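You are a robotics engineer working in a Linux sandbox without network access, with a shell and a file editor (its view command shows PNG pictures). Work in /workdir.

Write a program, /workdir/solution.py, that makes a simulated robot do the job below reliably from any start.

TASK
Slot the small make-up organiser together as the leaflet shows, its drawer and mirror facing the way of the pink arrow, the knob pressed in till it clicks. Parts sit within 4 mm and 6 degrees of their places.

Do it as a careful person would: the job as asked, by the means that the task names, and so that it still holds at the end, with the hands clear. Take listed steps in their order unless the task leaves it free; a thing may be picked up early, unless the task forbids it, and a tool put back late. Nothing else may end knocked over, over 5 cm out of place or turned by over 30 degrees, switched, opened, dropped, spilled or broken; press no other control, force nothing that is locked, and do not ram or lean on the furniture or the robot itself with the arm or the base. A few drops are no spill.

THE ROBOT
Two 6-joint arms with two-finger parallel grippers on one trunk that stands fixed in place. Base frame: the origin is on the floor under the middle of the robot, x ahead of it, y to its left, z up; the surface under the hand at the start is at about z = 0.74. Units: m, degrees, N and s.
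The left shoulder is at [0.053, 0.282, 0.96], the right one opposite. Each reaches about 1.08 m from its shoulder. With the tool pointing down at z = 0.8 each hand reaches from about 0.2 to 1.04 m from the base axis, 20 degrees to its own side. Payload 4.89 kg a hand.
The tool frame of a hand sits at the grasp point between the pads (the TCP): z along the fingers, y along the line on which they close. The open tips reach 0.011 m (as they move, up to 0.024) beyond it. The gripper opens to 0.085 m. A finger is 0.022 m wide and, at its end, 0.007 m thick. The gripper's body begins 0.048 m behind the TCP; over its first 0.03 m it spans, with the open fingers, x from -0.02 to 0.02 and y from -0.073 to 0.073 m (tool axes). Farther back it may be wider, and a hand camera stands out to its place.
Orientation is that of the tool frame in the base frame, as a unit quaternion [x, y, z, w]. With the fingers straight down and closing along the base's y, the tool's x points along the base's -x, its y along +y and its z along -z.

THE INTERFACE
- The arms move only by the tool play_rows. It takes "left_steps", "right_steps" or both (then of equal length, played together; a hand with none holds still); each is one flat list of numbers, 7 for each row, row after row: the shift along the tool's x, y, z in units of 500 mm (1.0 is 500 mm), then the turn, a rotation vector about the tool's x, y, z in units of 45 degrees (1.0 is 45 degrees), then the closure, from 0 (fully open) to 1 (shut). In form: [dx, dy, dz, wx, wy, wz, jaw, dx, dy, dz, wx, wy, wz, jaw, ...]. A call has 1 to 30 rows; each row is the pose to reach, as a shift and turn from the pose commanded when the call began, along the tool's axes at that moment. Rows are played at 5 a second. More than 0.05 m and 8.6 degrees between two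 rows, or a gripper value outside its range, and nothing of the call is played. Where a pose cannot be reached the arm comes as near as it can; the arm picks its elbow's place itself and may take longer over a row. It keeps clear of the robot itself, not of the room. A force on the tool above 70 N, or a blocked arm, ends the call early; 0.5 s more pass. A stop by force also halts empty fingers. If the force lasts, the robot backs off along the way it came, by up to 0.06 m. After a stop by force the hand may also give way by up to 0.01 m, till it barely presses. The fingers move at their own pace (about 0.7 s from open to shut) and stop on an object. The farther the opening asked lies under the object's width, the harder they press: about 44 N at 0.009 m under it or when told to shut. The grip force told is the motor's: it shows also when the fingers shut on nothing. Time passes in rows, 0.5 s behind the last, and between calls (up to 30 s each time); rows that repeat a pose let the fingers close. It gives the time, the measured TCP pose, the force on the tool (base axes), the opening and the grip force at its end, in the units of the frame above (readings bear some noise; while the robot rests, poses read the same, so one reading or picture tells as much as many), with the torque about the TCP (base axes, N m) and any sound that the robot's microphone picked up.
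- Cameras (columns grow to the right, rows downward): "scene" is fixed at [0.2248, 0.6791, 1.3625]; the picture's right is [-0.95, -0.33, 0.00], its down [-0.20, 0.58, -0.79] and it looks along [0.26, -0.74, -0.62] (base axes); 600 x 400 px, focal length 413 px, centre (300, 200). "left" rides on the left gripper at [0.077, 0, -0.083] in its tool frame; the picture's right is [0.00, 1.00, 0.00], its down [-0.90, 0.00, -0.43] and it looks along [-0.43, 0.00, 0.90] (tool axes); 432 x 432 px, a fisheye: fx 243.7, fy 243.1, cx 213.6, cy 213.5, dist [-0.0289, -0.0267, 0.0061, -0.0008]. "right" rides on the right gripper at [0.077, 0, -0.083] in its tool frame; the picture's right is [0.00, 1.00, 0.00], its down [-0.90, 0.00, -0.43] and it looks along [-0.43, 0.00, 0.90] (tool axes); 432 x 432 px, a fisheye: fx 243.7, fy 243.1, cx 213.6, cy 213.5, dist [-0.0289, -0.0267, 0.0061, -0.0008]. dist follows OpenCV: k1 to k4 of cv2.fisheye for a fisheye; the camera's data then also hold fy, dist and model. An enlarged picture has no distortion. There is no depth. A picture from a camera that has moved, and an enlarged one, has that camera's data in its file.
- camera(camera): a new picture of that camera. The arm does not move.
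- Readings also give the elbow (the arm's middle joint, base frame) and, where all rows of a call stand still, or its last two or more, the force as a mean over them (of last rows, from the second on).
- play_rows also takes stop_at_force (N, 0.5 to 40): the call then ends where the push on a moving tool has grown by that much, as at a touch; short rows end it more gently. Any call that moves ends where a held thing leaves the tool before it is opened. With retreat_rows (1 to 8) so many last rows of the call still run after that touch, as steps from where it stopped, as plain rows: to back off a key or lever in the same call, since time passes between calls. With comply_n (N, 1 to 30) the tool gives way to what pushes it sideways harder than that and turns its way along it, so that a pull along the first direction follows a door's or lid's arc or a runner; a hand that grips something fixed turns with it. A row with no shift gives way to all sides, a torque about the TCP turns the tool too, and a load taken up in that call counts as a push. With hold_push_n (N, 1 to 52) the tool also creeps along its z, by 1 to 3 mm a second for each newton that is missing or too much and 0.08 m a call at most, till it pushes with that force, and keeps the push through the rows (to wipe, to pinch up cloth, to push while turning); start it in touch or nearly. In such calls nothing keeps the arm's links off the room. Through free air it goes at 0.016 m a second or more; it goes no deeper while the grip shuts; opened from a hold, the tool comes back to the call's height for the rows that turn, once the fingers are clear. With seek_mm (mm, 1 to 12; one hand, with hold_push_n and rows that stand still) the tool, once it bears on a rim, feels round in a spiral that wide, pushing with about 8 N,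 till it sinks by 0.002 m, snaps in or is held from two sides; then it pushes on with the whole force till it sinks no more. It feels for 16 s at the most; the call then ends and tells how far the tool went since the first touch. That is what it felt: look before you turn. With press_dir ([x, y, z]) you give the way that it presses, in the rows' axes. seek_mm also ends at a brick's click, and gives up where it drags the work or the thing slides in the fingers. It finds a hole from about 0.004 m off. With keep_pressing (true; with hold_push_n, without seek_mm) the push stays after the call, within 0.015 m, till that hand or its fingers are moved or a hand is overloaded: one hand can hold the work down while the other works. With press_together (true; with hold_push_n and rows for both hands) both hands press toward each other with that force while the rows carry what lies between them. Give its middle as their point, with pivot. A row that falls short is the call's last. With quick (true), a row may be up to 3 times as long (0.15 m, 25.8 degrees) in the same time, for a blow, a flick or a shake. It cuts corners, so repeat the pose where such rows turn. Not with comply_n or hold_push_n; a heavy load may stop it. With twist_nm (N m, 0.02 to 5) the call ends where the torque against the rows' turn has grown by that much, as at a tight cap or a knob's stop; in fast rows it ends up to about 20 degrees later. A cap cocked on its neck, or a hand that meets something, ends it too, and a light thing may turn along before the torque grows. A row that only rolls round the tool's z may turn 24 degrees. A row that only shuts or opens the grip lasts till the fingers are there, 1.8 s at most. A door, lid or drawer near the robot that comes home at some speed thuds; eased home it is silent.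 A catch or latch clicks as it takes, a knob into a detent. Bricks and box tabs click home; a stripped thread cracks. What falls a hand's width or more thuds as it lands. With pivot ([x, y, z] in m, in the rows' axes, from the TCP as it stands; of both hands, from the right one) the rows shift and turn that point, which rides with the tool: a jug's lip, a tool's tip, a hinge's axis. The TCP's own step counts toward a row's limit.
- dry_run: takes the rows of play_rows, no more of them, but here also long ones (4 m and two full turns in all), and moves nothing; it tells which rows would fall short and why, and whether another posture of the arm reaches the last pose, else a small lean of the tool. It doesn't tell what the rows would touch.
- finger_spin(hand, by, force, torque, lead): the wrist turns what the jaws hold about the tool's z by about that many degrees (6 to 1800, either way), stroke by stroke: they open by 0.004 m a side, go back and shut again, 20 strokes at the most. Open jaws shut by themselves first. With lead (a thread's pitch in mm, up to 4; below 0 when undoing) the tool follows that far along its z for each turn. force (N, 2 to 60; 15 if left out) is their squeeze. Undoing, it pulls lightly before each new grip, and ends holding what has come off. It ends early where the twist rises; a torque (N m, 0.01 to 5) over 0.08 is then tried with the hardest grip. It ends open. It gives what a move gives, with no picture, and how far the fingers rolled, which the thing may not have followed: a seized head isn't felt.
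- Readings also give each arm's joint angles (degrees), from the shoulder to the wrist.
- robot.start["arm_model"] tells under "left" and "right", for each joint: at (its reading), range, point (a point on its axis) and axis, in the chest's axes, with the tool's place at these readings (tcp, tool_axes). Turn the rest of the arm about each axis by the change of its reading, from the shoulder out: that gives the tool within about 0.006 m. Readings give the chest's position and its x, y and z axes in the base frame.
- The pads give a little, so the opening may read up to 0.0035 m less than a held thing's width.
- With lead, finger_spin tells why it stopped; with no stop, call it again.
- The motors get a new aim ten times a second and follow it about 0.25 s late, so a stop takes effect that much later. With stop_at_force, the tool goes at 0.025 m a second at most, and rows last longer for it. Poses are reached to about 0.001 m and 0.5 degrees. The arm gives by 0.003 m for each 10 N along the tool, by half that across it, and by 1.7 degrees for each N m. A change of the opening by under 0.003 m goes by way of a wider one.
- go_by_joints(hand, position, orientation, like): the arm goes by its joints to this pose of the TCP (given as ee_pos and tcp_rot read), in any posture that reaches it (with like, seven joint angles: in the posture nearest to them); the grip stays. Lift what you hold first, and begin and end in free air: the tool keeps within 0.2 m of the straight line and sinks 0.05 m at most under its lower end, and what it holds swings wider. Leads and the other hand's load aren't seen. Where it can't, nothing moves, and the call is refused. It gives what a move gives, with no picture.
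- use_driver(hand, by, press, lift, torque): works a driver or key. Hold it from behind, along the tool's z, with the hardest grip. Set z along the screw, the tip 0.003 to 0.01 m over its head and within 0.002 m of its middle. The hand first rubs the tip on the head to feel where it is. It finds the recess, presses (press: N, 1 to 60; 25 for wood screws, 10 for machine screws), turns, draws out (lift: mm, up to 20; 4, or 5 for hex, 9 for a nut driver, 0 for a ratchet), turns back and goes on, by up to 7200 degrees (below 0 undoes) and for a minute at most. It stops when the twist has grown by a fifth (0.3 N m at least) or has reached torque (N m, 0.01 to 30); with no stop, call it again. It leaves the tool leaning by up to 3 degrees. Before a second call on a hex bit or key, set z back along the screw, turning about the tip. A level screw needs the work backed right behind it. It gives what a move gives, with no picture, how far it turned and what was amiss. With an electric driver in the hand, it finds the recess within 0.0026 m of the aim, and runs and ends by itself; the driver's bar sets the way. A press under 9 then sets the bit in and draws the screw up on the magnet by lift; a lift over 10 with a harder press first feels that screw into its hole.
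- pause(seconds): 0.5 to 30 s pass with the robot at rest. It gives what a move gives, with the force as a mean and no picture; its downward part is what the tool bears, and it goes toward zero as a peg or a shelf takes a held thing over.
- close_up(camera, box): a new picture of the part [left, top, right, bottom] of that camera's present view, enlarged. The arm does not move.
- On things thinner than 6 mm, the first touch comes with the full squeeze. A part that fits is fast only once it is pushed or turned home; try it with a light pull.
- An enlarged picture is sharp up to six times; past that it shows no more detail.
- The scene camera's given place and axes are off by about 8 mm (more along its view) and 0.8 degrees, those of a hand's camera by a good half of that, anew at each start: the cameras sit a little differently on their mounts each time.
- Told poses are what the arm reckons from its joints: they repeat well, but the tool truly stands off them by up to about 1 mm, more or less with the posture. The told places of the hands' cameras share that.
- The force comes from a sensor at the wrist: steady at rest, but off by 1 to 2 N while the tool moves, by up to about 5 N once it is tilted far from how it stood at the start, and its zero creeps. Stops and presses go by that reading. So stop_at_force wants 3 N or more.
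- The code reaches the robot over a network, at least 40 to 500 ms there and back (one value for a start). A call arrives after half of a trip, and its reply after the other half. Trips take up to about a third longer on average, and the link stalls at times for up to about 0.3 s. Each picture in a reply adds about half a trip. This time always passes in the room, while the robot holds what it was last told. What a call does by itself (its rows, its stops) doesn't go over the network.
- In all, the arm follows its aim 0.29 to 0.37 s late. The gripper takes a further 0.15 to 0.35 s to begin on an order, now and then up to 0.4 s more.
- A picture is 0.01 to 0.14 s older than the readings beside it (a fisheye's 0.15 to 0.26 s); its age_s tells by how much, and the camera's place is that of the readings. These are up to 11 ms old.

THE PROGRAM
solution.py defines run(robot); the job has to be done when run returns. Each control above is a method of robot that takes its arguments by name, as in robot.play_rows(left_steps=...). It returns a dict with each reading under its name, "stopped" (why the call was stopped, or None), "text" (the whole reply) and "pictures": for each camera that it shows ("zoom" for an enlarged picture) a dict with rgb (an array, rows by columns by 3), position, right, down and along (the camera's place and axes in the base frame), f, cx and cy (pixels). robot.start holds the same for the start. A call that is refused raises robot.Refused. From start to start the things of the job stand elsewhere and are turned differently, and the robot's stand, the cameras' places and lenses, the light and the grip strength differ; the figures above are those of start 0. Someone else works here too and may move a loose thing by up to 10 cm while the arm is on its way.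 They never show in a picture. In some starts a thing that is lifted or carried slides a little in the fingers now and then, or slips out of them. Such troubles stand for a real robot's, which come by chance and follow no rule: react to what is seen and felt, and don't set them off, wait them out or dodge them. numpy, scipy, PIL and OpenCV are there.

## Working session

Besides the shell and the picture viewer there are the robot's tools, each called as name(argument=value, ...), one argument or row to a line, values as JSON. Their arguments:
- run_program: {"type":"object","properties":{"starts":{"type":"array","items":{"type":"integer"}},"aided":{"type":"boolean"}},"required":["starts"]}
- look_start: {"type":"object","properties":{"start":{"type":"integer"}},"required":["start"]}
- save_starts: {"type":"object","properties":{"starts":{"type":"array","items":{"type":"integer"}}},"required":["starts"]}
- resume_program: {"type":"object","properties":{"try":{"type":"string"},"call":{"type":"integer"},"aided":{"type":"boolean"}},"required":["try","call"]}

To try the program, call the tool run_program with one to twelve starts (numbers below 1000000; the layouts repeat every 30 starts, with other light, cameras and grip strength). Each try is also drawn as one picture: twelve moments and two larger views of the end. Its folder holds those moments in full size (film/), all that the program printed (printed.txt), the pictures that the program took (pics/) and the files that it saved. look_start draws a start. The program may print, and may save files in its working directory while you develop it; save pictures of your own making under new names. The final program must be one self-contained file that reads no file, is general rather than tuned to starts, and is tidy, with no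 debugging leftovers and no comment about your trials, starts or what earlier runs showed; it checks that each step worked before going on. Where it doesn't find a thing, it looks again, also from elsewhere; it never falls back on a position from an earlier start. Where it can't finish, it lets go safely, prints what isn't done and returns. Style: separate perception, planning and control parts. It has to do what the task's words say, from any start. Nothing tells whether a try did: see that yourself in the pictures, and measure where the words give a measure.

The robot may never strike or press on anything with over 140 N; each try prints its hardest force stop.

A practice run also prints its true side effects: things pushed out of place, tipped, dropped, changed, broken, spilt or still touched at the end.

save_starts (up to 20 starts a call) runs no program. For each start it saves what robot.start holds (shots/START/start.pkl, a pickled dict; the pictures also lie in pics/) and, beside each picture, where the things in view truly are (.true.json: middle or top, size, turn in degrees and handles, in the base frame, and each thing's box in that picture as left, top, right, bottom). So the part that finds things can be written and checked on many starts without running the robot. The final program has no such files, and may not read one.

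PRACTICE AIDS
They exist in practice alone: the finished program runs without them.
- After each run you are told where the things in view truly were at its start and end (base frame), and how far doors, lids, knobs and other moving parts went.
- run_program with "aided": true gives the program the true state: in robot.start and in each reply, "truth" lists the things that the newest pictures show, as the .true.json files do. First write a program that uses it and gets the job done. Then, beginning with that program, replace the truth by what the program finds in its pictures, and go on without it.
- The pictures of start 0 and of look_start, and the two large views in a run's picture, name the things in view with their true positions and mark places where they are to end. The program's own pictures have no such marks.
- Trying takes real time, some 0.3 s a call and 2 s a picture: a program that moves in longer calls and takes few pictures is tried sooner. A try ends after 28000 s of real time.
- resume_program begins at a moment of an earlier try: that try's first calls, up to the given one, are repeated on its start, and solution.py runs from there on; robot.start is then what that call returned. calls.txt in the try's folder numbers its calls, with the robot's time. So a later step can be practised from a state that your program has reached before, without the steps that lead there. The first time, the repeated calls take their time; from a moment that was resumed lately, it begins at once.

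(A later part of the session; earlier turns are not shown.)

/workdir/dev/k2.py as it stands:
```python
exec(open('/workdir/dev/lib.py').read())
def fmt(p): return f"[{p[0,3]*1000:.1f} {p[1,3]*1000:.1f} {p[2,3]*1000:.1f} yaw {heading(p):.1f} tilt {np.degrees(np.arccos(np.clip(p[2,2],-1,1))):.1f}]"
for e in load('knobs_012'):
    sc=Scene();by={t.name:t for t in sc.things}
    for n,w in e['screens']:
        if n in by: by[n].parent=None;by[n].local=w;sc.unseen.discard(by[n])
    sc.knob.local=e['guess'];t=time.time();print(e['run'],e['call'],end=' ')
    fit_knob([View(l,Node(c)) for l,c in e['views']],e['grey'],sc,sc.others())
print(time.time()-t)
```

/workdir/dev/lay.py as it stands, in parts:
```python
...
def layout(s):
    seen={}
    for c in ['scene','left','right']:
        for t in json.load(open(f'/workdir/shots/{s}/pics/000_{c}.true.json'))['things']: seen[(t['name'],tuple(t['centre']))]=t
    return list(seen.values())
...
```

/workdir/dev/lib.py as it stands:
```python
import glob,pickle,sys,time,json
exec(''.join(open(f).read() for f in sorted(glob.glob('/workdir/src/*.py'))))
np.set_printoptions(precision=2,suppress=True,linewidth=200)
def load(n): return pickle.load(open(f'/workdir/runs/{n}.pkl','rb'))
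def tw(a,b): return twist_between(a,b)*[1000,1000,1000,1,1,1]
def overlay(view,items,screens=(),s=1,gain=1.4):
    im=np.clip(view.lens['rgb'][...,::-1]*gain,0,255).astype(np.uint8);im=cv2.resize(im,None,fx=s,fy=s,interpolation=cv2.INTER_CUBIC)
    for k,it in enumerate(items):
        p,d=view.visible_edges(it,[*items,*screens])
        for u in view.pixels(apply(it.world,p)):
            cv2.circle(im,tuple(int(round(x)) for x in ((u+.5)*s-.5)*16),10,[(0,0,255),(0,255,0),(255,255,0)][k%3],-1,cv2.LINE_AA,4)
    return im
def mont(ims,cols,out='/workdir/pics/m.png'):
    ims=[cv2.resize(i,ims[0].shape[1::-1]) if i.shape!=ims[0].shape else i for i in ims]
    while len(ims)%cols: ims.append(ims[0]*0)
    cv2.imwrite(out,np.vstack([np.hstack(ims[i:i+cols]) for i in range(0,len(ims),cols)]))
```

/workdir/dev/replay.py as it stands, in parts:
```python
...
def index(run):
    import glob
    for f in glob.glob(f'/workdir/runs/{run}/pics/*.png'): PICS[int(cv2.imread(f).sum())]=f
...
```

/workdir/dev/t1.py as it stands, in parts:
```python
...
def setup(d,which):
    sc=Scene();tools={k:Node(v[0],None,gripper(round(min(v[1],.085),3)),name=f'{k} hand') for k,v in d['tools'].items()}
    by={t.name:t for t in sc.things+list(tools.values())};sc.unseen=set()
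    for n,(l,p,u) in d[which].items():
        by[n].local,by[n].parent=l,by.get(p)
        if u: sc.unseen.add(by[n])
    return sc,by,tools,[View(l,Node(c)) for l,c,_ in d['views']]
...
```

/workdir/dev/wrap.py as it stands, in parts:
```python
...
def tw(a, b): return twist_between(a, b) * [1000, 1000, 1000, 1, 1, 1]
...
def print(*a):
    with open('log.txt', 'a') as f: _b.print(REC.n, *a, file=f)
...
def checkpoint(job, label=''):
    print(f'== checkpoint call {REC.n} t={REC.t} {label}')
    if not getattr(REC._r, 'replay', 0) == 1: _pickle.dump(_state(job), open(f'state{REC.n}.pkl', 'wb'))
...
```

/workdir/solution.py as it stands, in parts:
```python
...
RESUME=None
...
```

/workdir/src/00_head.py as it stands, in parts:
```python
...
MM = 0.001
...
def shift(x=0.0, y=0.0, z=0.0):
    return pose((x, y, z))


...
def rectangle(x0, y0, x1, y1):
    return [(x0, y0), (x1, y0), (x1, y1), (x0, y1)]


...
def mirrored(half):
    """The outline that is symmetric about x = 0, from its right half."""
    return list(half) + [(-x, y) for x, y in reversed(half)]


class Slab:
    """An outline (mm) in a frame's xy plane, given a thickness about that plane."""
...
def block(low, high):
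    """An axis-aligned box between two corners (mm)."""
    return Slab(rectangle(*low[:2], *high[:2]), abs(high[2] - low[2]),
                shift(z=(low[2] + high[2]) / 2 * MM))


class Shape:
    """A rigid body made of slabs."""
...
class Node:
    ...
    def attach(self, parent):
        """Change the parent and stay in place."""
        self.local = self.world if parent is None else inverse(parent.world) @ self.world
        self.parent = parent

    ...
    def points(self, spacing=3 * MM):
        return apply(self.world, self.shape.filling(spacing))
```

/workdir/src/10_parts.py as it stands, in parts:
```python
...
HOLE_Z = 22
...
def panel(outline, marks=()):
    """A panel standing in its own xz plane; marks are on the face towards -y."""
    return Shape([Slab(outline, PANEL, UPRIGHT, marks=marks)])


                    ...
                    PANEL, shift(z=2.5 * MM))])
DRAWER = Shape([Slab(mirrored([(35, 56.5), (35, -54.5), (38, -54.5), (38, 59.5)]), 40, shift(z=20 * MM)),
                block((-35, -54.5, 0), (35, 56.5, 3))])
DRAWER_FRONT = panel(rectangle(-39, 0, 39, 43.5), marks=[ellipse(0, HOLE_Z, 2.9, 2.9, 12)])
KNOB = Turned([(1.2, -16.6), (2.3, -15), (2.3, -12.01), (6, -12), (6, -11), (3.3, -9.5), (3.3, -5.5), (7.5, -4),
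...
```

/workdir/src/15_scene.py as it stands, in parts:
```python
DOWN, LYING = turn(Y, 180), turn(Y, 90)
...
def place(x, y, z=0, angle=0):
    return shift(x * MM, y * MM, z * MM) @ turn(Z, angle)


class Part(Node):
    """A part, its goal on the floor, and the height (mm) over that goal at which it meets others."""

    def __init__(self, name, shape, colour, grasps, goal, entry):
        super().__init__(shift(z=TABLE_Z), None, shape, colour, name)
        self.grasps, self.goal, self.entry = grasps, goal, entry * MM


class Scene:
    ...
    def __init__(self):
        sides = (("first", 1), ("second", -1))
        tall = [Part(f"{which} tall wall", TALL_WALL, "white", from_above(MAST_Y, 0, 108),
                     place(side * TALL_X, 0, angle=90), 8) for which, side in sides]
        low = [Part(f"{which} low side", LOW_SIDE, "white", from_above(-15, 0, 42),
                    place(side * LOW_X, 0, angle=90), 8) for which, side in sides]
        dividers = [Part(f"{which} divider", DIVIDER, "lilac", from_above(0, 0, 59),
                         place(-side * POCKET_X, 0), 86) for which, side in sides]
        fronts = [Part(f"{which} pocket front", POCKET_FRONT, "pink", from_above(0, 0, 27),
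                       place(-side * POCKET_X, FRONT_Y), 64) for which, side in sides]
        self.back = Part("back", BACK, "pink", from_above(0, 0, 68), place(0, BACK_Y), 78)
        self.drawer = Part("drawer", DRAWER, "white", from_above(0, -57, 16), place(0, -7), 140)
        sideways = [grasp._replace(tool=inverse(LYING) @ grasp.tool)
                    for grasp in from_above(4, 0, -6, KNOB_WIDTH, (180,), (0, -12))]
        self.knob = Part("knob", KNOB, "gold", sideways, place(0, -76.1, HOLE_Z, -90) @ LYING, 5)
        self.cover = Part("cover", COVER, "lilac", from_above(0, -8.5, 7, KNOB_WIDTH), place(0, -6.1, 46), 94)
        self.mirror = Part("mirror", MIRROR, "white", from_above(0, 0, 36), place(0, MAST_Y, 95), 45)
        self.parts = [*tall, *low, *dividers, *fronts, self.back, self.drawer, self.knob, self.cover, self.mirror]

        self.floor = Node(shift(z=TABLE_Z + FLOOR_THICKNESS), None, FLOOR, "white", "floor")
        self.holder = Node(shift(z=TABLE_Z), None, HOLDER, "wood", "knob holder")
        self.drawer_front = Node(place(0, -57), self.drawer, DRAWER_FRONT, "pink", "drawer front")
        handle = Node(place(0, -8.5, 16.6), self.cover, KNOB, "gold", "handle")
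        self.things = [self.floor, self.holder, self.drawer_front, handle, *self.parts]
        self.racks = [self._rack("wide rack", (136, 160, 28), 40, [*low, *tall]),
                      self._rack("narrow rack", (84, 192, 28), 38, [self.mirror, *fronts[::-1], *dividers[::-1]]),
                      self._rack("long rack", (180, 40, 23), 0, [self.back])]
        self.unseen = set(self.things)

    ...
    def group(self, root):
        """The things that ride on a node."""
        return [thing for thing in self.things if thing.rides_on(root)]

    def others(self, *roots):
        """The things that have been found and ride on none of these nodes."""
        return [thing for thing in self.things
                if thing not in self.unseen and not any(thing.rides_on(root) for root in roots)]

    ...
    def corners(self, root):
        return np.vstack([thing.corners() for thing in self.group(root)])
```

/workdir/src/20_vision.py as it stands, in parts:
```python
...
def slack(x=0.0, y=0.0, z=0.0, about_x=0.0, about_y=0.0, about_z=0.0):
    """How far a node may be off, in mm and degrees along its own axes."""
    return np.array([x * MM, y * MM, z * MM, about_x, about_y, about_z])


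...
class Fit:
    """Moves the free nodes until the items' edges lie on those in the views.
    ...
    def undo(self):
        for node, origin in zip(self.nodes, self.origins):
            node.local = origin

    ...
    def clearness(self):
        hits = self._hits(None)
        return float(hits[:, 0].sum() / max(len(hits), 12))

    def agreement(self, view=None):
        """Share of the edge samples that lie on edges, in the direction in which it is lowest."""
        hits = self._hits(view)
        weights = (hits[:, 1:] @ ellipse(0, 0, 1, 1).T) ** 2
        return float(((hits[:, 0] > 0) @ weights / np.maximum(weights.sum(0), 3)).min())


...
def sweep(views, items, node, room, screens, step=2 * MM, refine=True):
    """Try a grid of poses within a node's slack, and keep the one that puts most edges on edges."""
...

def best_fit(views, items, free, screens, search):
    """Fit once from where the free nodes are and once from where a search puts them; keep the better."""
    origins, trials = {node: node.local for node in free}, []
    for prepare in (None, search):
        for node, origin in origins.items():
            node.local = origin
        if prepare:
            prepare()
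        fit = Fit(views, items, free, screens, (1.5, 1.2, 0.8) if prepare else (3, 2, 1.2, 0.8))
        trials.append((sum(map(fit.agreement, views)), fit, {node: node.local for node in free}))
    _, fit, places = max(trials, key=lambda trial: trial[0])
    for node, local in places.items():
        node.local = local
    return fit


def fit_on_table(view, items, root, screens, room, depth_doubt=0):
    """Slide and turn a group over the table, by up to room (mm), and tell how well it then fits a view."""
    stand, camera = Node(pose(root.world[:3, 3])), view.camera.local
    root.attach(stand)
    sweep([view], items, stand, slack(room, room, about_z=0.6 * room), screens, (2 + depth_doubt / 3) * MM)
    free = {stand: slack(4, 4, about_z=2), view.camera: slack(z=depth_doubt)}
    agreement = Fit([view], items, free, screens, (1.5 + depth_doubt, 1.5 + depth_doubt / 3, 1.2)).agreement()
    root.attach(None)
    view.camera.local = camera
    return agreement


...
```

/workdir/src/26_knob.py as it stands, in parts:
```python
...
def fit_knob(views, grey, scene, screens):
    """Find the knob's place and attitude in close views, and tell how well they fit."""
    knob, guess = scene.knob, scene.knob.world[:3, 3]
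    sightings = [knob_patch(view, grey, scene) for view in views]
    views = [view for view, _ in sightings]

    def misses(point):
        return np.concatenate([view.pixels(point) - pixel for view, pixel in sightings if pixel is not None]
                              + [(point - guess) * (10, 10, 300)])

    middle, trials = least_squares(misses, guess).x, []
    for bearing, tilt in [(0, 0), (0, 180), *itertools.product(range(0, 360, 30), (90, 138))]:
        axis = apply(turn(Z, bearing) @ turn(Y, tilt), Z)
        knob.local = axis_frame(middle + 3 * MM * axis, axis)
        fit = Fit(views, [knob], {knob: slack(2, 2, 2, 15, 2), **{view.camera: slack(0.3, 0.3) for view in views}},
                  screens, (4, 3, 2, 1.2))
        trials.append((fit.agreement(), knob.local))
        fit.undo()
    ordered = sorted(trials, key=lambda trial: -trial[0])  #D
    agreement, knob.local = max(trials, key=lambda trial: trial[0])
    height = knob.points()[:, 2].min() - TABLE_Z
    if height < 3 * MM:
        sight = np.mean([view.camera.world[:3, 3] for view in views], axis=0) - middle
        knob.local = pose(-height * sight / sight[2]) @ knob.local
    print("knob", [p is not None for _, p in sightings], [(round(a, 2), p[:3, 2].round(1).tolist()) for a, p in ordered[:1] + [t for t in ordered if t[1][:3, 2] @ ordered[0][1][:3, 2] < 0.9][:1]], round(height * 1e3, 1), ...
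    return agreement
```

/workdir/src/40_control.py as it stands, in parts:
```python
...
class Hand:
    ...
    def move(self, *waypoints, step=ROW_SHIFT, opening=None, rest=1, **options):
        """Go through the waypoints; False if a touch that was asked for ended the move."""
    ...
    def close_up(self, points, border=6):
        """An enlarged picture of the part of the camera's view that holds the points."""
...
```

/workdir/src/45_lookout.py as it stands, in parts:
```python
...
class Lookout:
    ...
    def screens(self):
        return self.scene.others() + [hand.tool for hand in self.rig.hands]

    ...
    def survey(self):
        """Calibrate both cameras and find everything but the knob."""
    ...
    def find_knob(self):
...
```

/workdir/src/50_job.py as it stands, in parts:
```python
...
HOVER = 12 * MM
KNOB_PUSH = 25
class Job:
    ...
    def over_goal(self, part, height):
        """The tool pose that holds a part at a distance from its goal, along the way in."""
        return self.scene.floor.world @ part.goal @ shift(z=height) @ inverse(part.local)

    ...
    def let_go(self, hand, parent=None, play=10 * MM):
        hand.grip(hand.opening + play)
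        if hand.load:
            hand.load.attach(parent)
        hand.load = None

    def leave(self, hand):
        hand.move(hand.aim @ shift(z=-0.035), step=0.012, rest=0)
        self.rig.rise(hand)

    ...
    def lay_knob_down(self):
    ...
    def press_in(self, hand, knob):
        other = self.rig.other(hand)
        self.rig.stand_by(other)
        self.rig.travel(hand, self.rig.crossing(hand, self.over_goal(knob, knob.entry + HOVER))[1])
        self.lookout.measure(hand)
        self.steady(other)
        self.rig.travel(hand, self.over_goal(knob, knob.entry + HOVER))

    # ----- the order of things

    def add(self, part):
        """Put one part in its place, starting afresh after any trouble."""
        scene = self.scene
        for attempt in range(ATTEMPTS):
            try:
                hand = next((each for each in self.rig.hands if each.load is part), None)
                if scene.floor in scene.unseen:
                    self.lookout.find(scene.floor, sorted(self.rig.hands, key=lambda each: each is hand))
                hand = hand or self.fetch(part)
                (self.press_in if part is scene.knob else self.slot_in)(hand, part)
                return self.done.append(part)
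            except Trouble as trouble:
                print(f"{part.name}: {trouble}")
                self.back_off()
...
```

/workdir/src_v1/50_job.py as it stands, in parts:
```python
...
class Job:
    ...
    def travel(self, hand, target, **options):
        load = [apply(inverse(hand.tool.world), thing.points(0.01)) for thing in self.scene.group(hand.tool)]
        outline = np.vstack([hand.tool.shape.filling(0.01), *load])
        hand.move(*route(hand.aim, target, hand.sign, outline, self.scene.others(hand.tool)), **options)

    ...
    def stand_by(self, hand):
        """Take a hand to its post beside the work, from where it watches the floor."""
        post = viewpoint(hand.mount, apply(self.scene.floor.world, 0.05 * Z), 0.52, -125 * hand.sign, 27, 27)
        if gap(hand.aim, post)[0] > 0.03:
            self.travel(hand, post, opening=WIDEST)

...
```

View /workdir/pics/m.png

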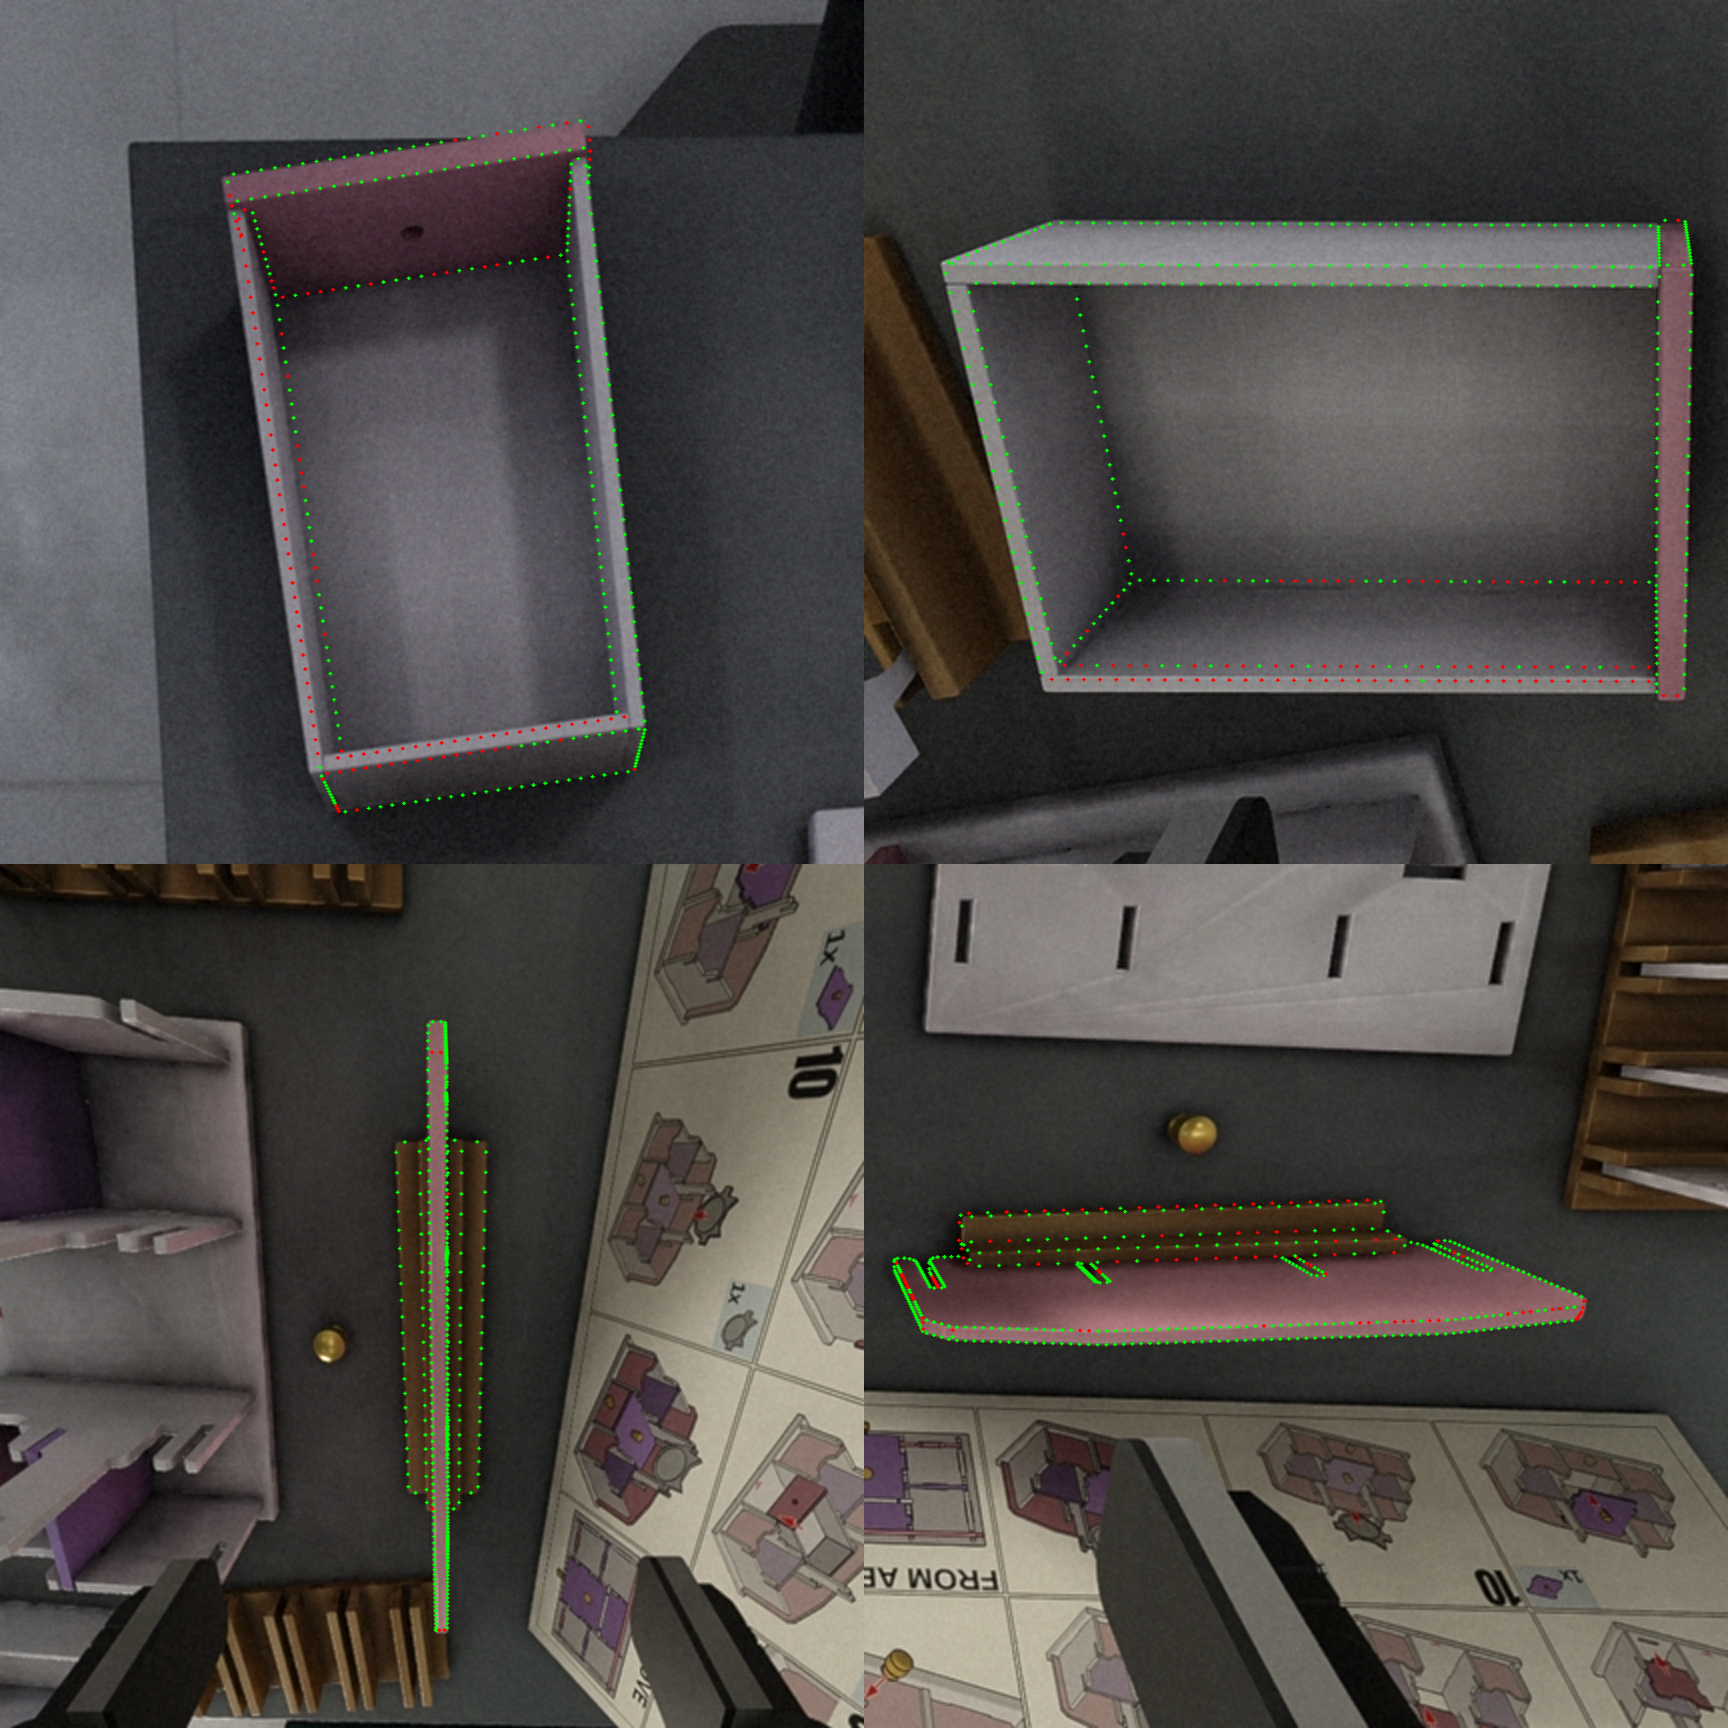

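```bash
cd /workdir && cat > dev/t6.py <<'EOF'
exec(open('/workdir/dev/t1.py').read().split("if __name__")[0])
D=[d for r in ('011_start9','011_start13','011_start15','011_start22') for d in load(r+'/dump') if d['name']=='drawer' and (d['kind']!='measure' or 'hand' in str(d['after']['drawer'][1]))]
S=[setup(d,'after') for d in D]
def shapes(p):
    w,t,h,back,fw,fh,bot=p
    return Shape([Slab(mirrored([(w-t, back-t), (w-t, -54.5), (w, -54.5), (w, back)]), h, shift(z=h/2 * MM)), block((t-w, -54.5, 0), (w-t, back-t, bot))]),panel(rectangle(-fw, 0, fw, fh))
def score(p,show=False):
    a,b=shapes(p);out=[]
    for sc,by,tools,views in S:
        sc.drawer.shape,sc.drawer_front.shape=a,b
        for v in views[-1:] if views[0].lens.get('model')=='fisheye' else views:
            f=Fit([v],sc.group(sc.drawer),{sc.drawer:slack(1,1,.5,.1,.1,1)},sc.others()+list(tools.values()),(2,1.2,.8,.6));out.append((f.clearness(),f.agreement()));f.undo()
    if show: print(np.array(out).T)
    return np.mean(out,0)[0]
p=np.array([38.5,3,42,59.5,39,43.5,3]);best=score(p,1)
for step in (1,.5,.25):
  for i in range(7):
    for s in (1,-1):
        while True:
            q=p.copy();q[i]+=s*step;v=score(q)
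            if v>best: best,p=v,q
            else: break
  print(step,p,best)
score(p,1)
EOF
time python3 dev/t6.py; python3 - <<'EOF'
exec(open('/workdir/dev/lay.py').read().split('if __name__')[0])
for t in layout(0):
    if any(w in t['name'] for w in ('drawer','mirror')): print(t)
EOF
```

```text
[[0.57 0.62 0.53 0.64 0.57 0.4  0.66 0.72 0.65]
 [0.55 0.66 0.58 0.69 0.67 0.45 0.72 0.82 0.65]]
1 [39.5  3.  41.  59.5 39.  43.5  3. ] 0.676004452614211
0.5 [39.   3.5 41.5 59.  39.  44.   3. ] 0.7460809432370398
0.25 [39.    3.5  41.25 59.   39.   43.75  3.  ] 0.7496760587492133
[[0.8  0.75 0.82 0.82 0.7  0.54 0.79 0.79 0.74]
 [0.95 0.88 0.96 0.93 0.79 0.67 0.91 0.88 0.85]]
{'name': 'small organiser drawer', 'centre': [0.31, -0.211, 0.762], 'size': [0.078, 0.044, 0.119], 'yaw': -96.0, 'tilt': 90, 'foot_top_z': [0.74, 0.783], 'box': [243, -27, 334, 50]}
{'name': 'lilac drawer cover', 'centre': [0.291, 0.236, 0.752], 'size': [0.09, 0.119, 0.023], 'yaw': -158.0, 'tilt': 0, 'foot_top_z': [0.74, 0.763], 'box': [405, 35, 451, 100]}
{'name': 'cat-ear mirror', 'centre': [0.41, -0.228, 0.779], 'size': [0.097, 0.005, 0.067], 'yaw': -91.0, 'tilt': 0, 'foot_top_z': [0.746, 0.813], 'box': [245, 42, 309, 60]}
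{'name': 'gold drawer knob', 'centre': [0.263, 0.011, 0.751], 'size': [0.015, 0.015, 0.023], 'yaw': -94.0, 'tilt': 0, 'foot_top_z': [0.74, 0.763], 'box': [369, 14, 386, 31]}
real	0m19.168s
user	0m19.241s
sys	0m0.080s
```

```bash
cd /workdir && python3 - <<'EOF'
p='src/10_parts.py';s=open(p).read()
a=s.index('DRAWER = ');b=s.index('DRAWER_FRONT =')
s=s[:a]+'''DRAWER = Shape([Slab(mirrored([(35.5, 55.7), (35.5, -54.5), (39, -54.5), (39, 59.2)]), 41.4, shift(z=20.7 * MM)),
                block((-35.5, -54.5, 0), (35.5, 55.7, 3))])
'''+s[b:]
open(p,'w').write(s)
p='src/15_scene.py';s=open(p).read()
s=s.replace('place(0, -76.1, HOLE_Z, -90) @ LYING, 5)','self.drawer.goal @ KNOB_SEAT, 5)')
s=s.replace('''class Part(''','''KNOB_SEAT = place(0, -71.5, HOLE_Z, -90) @ LYING


class Part(''')
open(p,'w').write(s)
p='src/26_knob.py';s=open(p).read()
s=s.replace('''    height = knob.points()''','''    fit = Fit(views, [knob], free, screens, (1.2, 0.8))
    height = knob.points()''')
s=s.replace('''    views = [view for view, _ in sightings]
''','''    free = {knob: slack(2, 2, 2, 15, 2), **{view.camera: slack(0.3, 0.3) for view in views}}
''').replace('''Fit(views, [knob], {knob: slack(2, 2, 2, 15, 2), **{view.camera: slack(0.3, 0.3) for view in views}},
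                  screens, (4, 3, 2, 1.2))''','''Fit([patch for patch, _ in sightings], [knob], free, screens, (4, 3, 2, 1.2))''')
s=s.replace("round(height * 1e3, 1), fmt","round(fit.clearness(), 2), round(height * 1e3, 1), fmt").replace("    return agreement\n","    return (agreement + fit.agreement()) / 2\n")
open(p,'w').write(s)
p='src/20_vision.py';s=open(p).read()
a=s.index('    sweep([view], items, stand');b=s.index('    root.attach(None)')
s=s[:a]+'''    search = functools.partial(sweep, [view], items, stand, slack(room, room, about_z=0.6 * room), screens,
                               (2 + depth_doubt / 3) * MM)
    free = {stand: slack(4, 4, about_z=2), view.camera: slack(z=depth_doubt)}
    agreement = best_fit([view], items, free, screens, search, 1.5 + depth_doubt).agreement()
'''+s[b:]
s=s.replace("def best_fit(views, items, free, screens, search):","def best_fit(views, items, free, screens, search, reach=1.5):").replace("(1.5, 1.2, 0.8) if prepare else (3, 2, 1.2, 0.8))","np.geomspace(reach if prepare else 3, 0.9, 4))")
open(p,'w').write(s)
p='src/45_lookout.py';s=open(p).read()
s+='''
    def measure_hole(self, hand):
        """Refine the places of the drawer and of the knob that a hand holds before it."""
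        scene, drawer, knob = self.scene, self.scene.drawer, self.scene.knob
        view = hand.close_up(np.vstack([scene.drawer_front.corners(), knob.corners()]), 20)
        items, before = scene.group(scene.floor), scene.floor.local
        search = functools.partial(sweep, [view], items, scene.floor, slack(5, 5, about_z=2.5), self.screens())
        fit = best_fit([view], items, {scene.floor: slack(2, 2, 0.5, 0, 0, 1), drawer: slack(0.5, 1.5, 0, 0, 0, 0.3)},
                       self.screens() + [knob], search)
        held = knob.local  #D
        knob_fit = Fit([view], [knob], {knob: slack(0.5, 0.3, 0.5, 0.1, 0.5)}, self.screens(), (2, 1.2, 0.8))
        knob.goal = drawer.local @ KNOB_SEAT
        print("hole", round(fit.agreement(), 2), round(knob_fit.agreement(), 2), "floor", tw(before, scene.floor.world), "drawer", tw(drawer.goal, drawer.local), "knob", tw(held, knob.local), "miss", tw(scene.floor.world @ knob.goal, knob.world))  #D
'''
open(p,'w').write(s)
p='src/50_job.py';s=open(p).read()
s=s.replace('''        self.rig.travel(hand, self.over_goal(knob, knob.entry + HOVER))

''','''        self.rig.travel(hand, self.over_goal(knob, knob.entry + HOVER))
        checkpoint(self, "before hole")  #D
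        self.click(hand, knob)

    def click(self, hand, knob):
        other = self.rig.other(hand)
        self.lookout.measure_hole(hand)
        hand.move(self.over_goal(knob, knob.entry + 2 * MM), step=4 * MM)
        free = hand.move(self.over_goal(knob, -8 * MM), step=MM, stop_at_force=KNOB_PUSH)
        print("push", free, tw(self.scene.floor.world @ knob.goal, knob.world), hand.force, hand.opening)  #D
        self.lookout.measure_hole(hand)
        self.let_go(hand, self.scene.floor)
        self.leave(hand)
        self.let_go(other)
        self.leave(other)

''')
open(p,'w').write(s)
EOF
python3 dev/k2.py | cut -c1-170
cat > dev/e4.py <<'EOF'
def main(robot, job):
    sc,L,R=job.scene,job.lookout,job.rig
    if not RESUME:
        L.survey();L.find_knob();checkpoint(job,'survey')
        job.lay_knob_down();checkpoint(job,'laid')
    for part in sc.parts:
        if part in job.done: continue
        print('---',part.name);job.add(part);checkpoint(job,part.name)
    for h in R.hands: R.stand_by(h)
EOF
python3 build.py dev dev/e4.py
```

```text
012_start0 51 knob [True, True] [(0.82, [-0.0, 0.1, 1.0]), (0.55, [0.0, -0.2, -1.0])] 0.75 -0.2 [262.9 10.6 756.6 yaw -0.0 tilt 1.9]
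012_start0 75 knob [True, True] [(0.99, [0.5, 0.9, -0.0]), (0.69, [0.5, 0.4, -0.8])] 0.63 -0.5 [270.1 110.7 747.5 yaw -120.2 tilt 90.4]
012_start0 82 knob [True, True] [(0.98, [0.5, 0.9, -0.0]), (0.7, [0.5, 0.4, -0.8])] 0.61 -0.1 [270.0 110.4 747.5 yaw -122.9 tilt 90.1]
012_start20 51 knob [True, True] [(0.69, [0.0, 0.0, -1.0]), (0.5, [0.0, 0.1, 1.0])] 0.52 1.2 [604.9 -62.7 746.1 yaw 180.0 tilt 179.8]
012_start20 57 knob [True, True] [(0.69, [0.0, 0.0, -1.0]), (0.47, [0.0, 0.0, 1.0])] 0.58 1.0 [605.3 -62.9 746.1 yaw 180.0 tilt 179.8]
012_start20 83 knob [True, True] [(0.94, [-0.2, -1.0, 0.0]), (0.55, [0.2, -0.6, -0.8])] 0.29 2.3 [365.9 48.0 747.7 yaw -108.3 tilt 87.6]
012_start20 90 knob [True, True] [(0.91, [-0.2, -1.0, 0.0]), (0.62, [0.1, -0.6, -0.8])] 0.45 1.5 [366.2 48.1 747.5 yaw -137.2 tilt 89.6]
012_start9 51 knob [True, True] [(0.9, [-0.5, 0.5, -0.7]), (0.57, [-0.2, -0.6, -0.8])] 0.65 0.7 [319.6 -2.5 748.0 yaw -60.1 tilt 135.7]
012_start9 77 knob [True, True] [(0.89, [-0.1, 1.0, 0.1]), (0.54, [-0.0, 0.5, 0.8])] 0.6 0.8 [257.2 -145.6 747.7 yaw 92.5 tilt 86.7]
012_start9 84 knob [True, True] [(0.88, [-0.1, 1.0, 0.0]), (0.5, [0.1, 0.7, -0.7])] 0.66 0.2 [257.6 -146.2 747.6 yaw 90.6 tilt 88.8]
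012_start27 59 knob [True, True] [(0.54, [-0.0, -0.1, 1.0]), (0.41, [0.1, 0.1, -1.0])] 0.77 5.2 [367.7 60.1 761.8 yaw -0.0 tilt 0.3]
012_start27 85 knob [True, True] [(0.98, [0.2, 1.0, -0.0]), (0.56, [0.2, 0.5, -0.8])] 0.58 -1.0 [272.1 55.4 747.5 yaw 2.4 tilt 90.0]
012_start27 92 knob [True, True] [(0.99, [0.2, 1.0, -0.0]), (0.55, [0.1, 0.0, -1.0])] 0.64 -0.8 [272.1 55.1 747.5 yaw 111.6 tilt 89.5]
1.22788405418396
1689 lines
```

run_program(
  starts=[0,15,9,13],
)

```text
start 0: the program ran to its end; ended at 892 s after 525 calls; force stops 0; side effects: none; picture: runs/013_start0/film.png
truly, at the start (base frame, m): white organiser floor middle [0.4, -0.022, 0.745], turned -94.0 degrees; low white side middle [0.446, 0.217, 0.789], turned -94.0 degrees; low white side middle [0.486, 0.214, 0.789], turned -94.0 degrees; tall white wall middle [0.526, 0.211, 0.82], turned -94.0 degrees; tall white wall middle [0.566, 0.208, 0.82], turned -94.0 degrees; pink pocket front middle [0.448, -0.229, 0.778], turned -91.0 degrees; lilac divider middle [0.524, -0.23, 0.789], turned -91.0 degrees; pink pocket front middle [0.486, -0.229, 0.778], turned -91.0 degrees; lilac divider middle [0.562, -0.23, 0.789], turned -91.0 degrees; long pink back middle [0.55, -0.011, 0.794], turned -79.0 degrees; small organiser drawer middle [0.31, -0.211, 0.762], turned -96.0 degrees; lilac drawer cover middle [0.291, 0.236, 0.752], turned -158.0 degrees; cat-ear mirror middle [0.41, -0.228, 0.779], turned -91.0 degrees; gold drawer knob middle [0.263, 0.011, 0.751], turned -94.0 degrees; leaflet middle [0.75, 0.048, 0.873], turned -99.0 degrees; wide panel rack middle [0.506, 0.213, 0.754], turned -94.0 degrees
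truly, at the end (base frame, m): white organiser floor middle [0.401, -0.022, 0.745], turned -94.0 degrees; low white side middle [0.393, -0.129, 0.785], turned -4.0 degrees; low white side middle [0.409, 0.085, 0.785], turned -4.0 degrees; tall white wall middle [0.398, -0.064, 0.816], turned -4.0 degrees; tall white wall middle [0.404, 0.021, 0.816], turned -4.0 degrees; pink pocket front middle [0.341, -0.093, 0.774], turned -94.0 degrees; lilac divider middle [0.395, -0.097, 0.785], turned -94.0 degrees; pink pocket front middle [0.352, 0.057, 0.774], turned -94.0 degrees; lilac divider middle [0.406, 0.053, 0.785], turned -94.0 degrees; long pink back middle [0.458, -0.026, 0.798], turned 86.0 degrees; small organiser drawer middle [0.394, -0.022, 0.772], turned -94.0 degrees; lilac drawer cover middle [0.395, -0.021, 0.808], turned -94.0 degrees; cat-ear mirror middle [0.42, -0.023, 0.874], turned -94.0 degrees; gold drawer knob middle [0.328, -0.017, 0.772], turned 86.0 degrees; narrow panel rack middle [0.486, -0.229, 0.754], turned -91.0 degrees; wide panel rack middle [0.506, 0.213, 0.754], turned -94.0 degrees

start 15: the program ran to its end; ended at 590 s after 338 calls; force stops 0; side effects: og back is still touched; og knob is still touched; picture: runs/013_start15/film.png
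truly, at the start (base frame, m): white organiser floor middle [0.399, 0.039, 0.745], turned -90.0 degrees; low white side middle [0.463, 0.263, 0.789], turned -78.0 degrees; low white side middle [0.502, 0.272, 0.789], turned -78.0 degrees; tall white wall middle [0.541, 0.28, 0.82], turned -78.0 degrees; tall white wall middle [0.58, 0.288, 0.82], turned -78.0 degrees; pink pocket front middle [0.461, -0.163, 0.778], turned -88.0 degrees; lilac divider middle [0.537, -0.161, 0.789], turned -88.0 degrees; pink pocket front middle [0.499, -0.162, 0.778], turned -88.0 degrees; lilac divider middle [0.575, -0.16, 0.789], turned -88.0 degrees; long pink back middle [0.568, 0.03, 0.794], turned -114.0 degrees; small organiser drawer middle [0.321, -0.154, 0.762], turned -101.0 degrees; lilac drawer cover middle [0.284, 0.277, 0.752], turned 132.0 degrees; cat-ear mirror middle [0.423, -0.164, 0.779], turned -88.0 degrees; gold drawer knob middle [0.505, 0.076, 0.751], turned -155.0 degrees; wide panel rack middle [0.522, 0.276, 0.754], turned -78.0 degrees; long panel rack middle [0.568, 0.03, 0.752], turned -114.0 degrees
truly, at the end (base frame, m): white organiser floor middle [0.4, 0.037, 0.745], turned -90.0 degrees; low white side middle [0.401, -0.071, 0.785], turned 0.0 degrees; low white side middle [0.4, 0.144, 0.785], turned 0.0 degrees; tall white wall middle [0.4, -0.006, 0.816], turned 0.0 degrees; tall white wall middle [0.4, 0.079, 0.816], turned 1.0 degrees; pink pocket front middle [0.347, -0.039, 0.774], turned -90.0 degrees; lilac divider middle [0.401, -0.038, 0.785], turned -90.0 degrees; pink pocket front middle [0.346, 0.111, 0.774], turned -90.0 degrees; lilac divider middle [0.4, 0.112, 0.785], turned -90.0 degrees; long pink back middle [0.457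, 0.037, 0.798], turned -90.0 degrees; small organiser drawer middle [0.394, 0.036, 0.772], turned -90.0 degrees; lilac drawer cover middle [0.284, 0.277, 0.752], turned 132.0 degrees; cat-ear mirror middle [0.421, -0.165, 0.779], turned -88.0 degrees; gold drawer knob middle [0.319, 0.036, 0.772], turned -87.0 degrees; knob holder middle [0.276, -0.025, 0.746], turned -90.0 degrees; long panel rack middle [0.568, 0.03, 0.752], turned -114.0 degrees

start 9: the program ran to its end; ended at 144 s after 78 calls; force stops 0; side effects: none; picture: runs/013_start9/film.png
truly, at the start (base frame, m): white organiser floor middle [0.413, -0.011, 0.745], turned -86.0 degrees; low white side middle [0.507, 0.233, 0.789], turned -97.0 degrees; low white side middle [0.547, 0.229, 0.789], turned -97.0 degrees; tall white wall middle [0.586, 0.224, 0.82], turned -97.0 degrees; tall white wall middle [0.626, 0.219, 0.82], turned -97.0 degrees; pink pocket front middle [0.439, -0.209, 0.778], turned -94.0 degrees; lilac divider middle [0.515, -0.214, 0.789], turned -94.0 degrees; pink pocket front middle [0.477, -0.212, 0.778], turned -94.0 degrees; lilac divider middle [0.553, -0.217, 0.789], turned -94.0 degrees; long pink back middle [0.571, -0.012, 0.794], turned -85.0 degrees; small organiser drawer middle [0.284, -0.225, 0.762], turned -83.0 degrees; lilac drawer cover middle [0.367, 0.197, 0.752], turned 87.0 degrees; cat-ear mirror middle [0.402, -0.206, 0.779], turned -94.0 degrees; gold drawer knob middle [0.322, -0.005, 0.752], turned -170.0 degrees; wide panel rack middle [0.567, 0.226, 0.754], turned -97.0 degrees; leaflet middle [0.768, -0.023, 0.873], turned -90.0 degrees
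truly, at the end (base frame, m): white organiser floor middle [0.413, -0.011, 0.745], turned -86.0 degrees; low white side middle [0.507, 0.233, 0.789], turned -97.0 degrees; low white side middle [0.547, 0.229, 0.789], turned -97.0 degrees; tall white wall middle [0.423, -0.073, 0.752], turned -16.0 degrees; tall white wall middle [0.626, 0.219, 0.82], turned -97.0 degrees; pink pocket front middle [0.439, -0.209, 0.778], turned -94.0 degrees; lilac divider middle [0.515, -0.214, 0.789], turned -94.0 degrees; pink pocket front middle [0.477, -0.212, 0.778], turned -94.0 degrees; lilac divider middle [0.553, -0.217, 0.789], turned -94.0 degrees; long pink back middle [0.571, -0.012, 0.794], turned -85.0 degrees; small organiser drawer middle [0.284, -0.225, 0.762], turned -83.0 degrees; lilac drawer cover middle [0.367, 0.197, 0.752], turned 87.0 degrees; cat-ear mirror middle [0.402, -0.206, 0.779], turned -94.0 degrees; gold drawer knob middle [0.258, -0.154, 0.748], turned -170.0 degrees; long panel rack middle [0.571, -0.012, 0.752], turned -85.0 degrees; narrow panel rack middle [0.477, -0.212, 0.754], turned -94.0 degrees

start 13: the program ran to its end; ended at 103 s after 63 calls; force stops 0; side effects: og knob is still touched; picture: runs/013_start13/film.png
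truly, at the start (base frame, m): white organiser floor middle [0.488, 0.034, 0.745], turned -90.0 degrees; low white side middle [0.507, 0.291, 0.789], turned -85.0 degrees; low white side middle [0.547, 0.294, 0.789], turned -85.0 degrees; tall white wall middle [0.587, 0.298, 0.82], turned -85.0 degrees; tall white wall middle [0.626, 0.301, 0.82], turned -85.0 degrees; pink pocket front middle [0.599, -0.165, 0.778], turned -96.0 degrees; lilac divider middle [0.675, -0.172, 0.789], turned -96.0 degrees; pink pocket front middle [0.637, -0.169, 0.778], turned -96.0 degrees; lilac divider middle [0.713, -0.176, 0.789], turned -96.0 degrees; long pink back middle [0.667, 0.075, 0.794], turned -71.0 degrees; small organiser drawer middle [0.425, -0.169, 0.762], turned -106.0 degrees; lilac drawer cover middle [0.397, 0.264, 0.752], turned -12.0 degrees; cat-ear mirror middle [0.561, -0.161, 0.779], turned -96.0 degrees; gold drawer knob middle [0.352, 0.1, 0.751], turned 144.0 degrees; narrow panel rack middle [0.637, -0.169, 0.754], turned -96.0 degrees; wide panel rack middle [0.567, 0.296, 0.754], turned -85.0 degrees
truly, at the end (base frame, m): white organiser floor middle [0.488, 0.034, 0.745], turned -90.0 degrees; low white side middle [0.507, 0.29, 0.789], turned -85.0 degrees; low white side middle [0.547, 0.294, 0.789], turned -85.0 degrees; tall white wall middle [0.587, 0.297, 0.82], turned -85.0 degrees; tall white wall middle [0.626, 0.301, 0.82], turned -85.0 degrees; pink pocket front middle [0.599, -0.165, 0.778], turned -96.0 degrees; lilac divider middle [0.675, -0.172, 0.789], turned -96.0 degrees; pink pocket front middle [0.637, -0.169, 0.778], turned -96.0 degrees; lilac divider middle [0.713, -0.176, 0.789], turned -96.0 degrees; long pink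 back middle [0.667, 0.075, 0.794], turned -71.0 degrees; small organiser drawer middle [0.425, -0.169, 0.762], turned -106.0 degrees; lilac drawer cover middle [0.397, 0.264, 0.752], turned -12.0 degrees; cat-ear mirror middle [0.561, -0.161, 0.779], turned -96.0 degrees; gold drawer knob middle [0.64, -0.066, 0.836], turned -136.0 degrees; narrow panel rack middle [0.637, -0.169, 0.754], turned -96.0 degrees; long panel rack middle [0.667, 0.075, 0.752], turned -71.0 degrees
```

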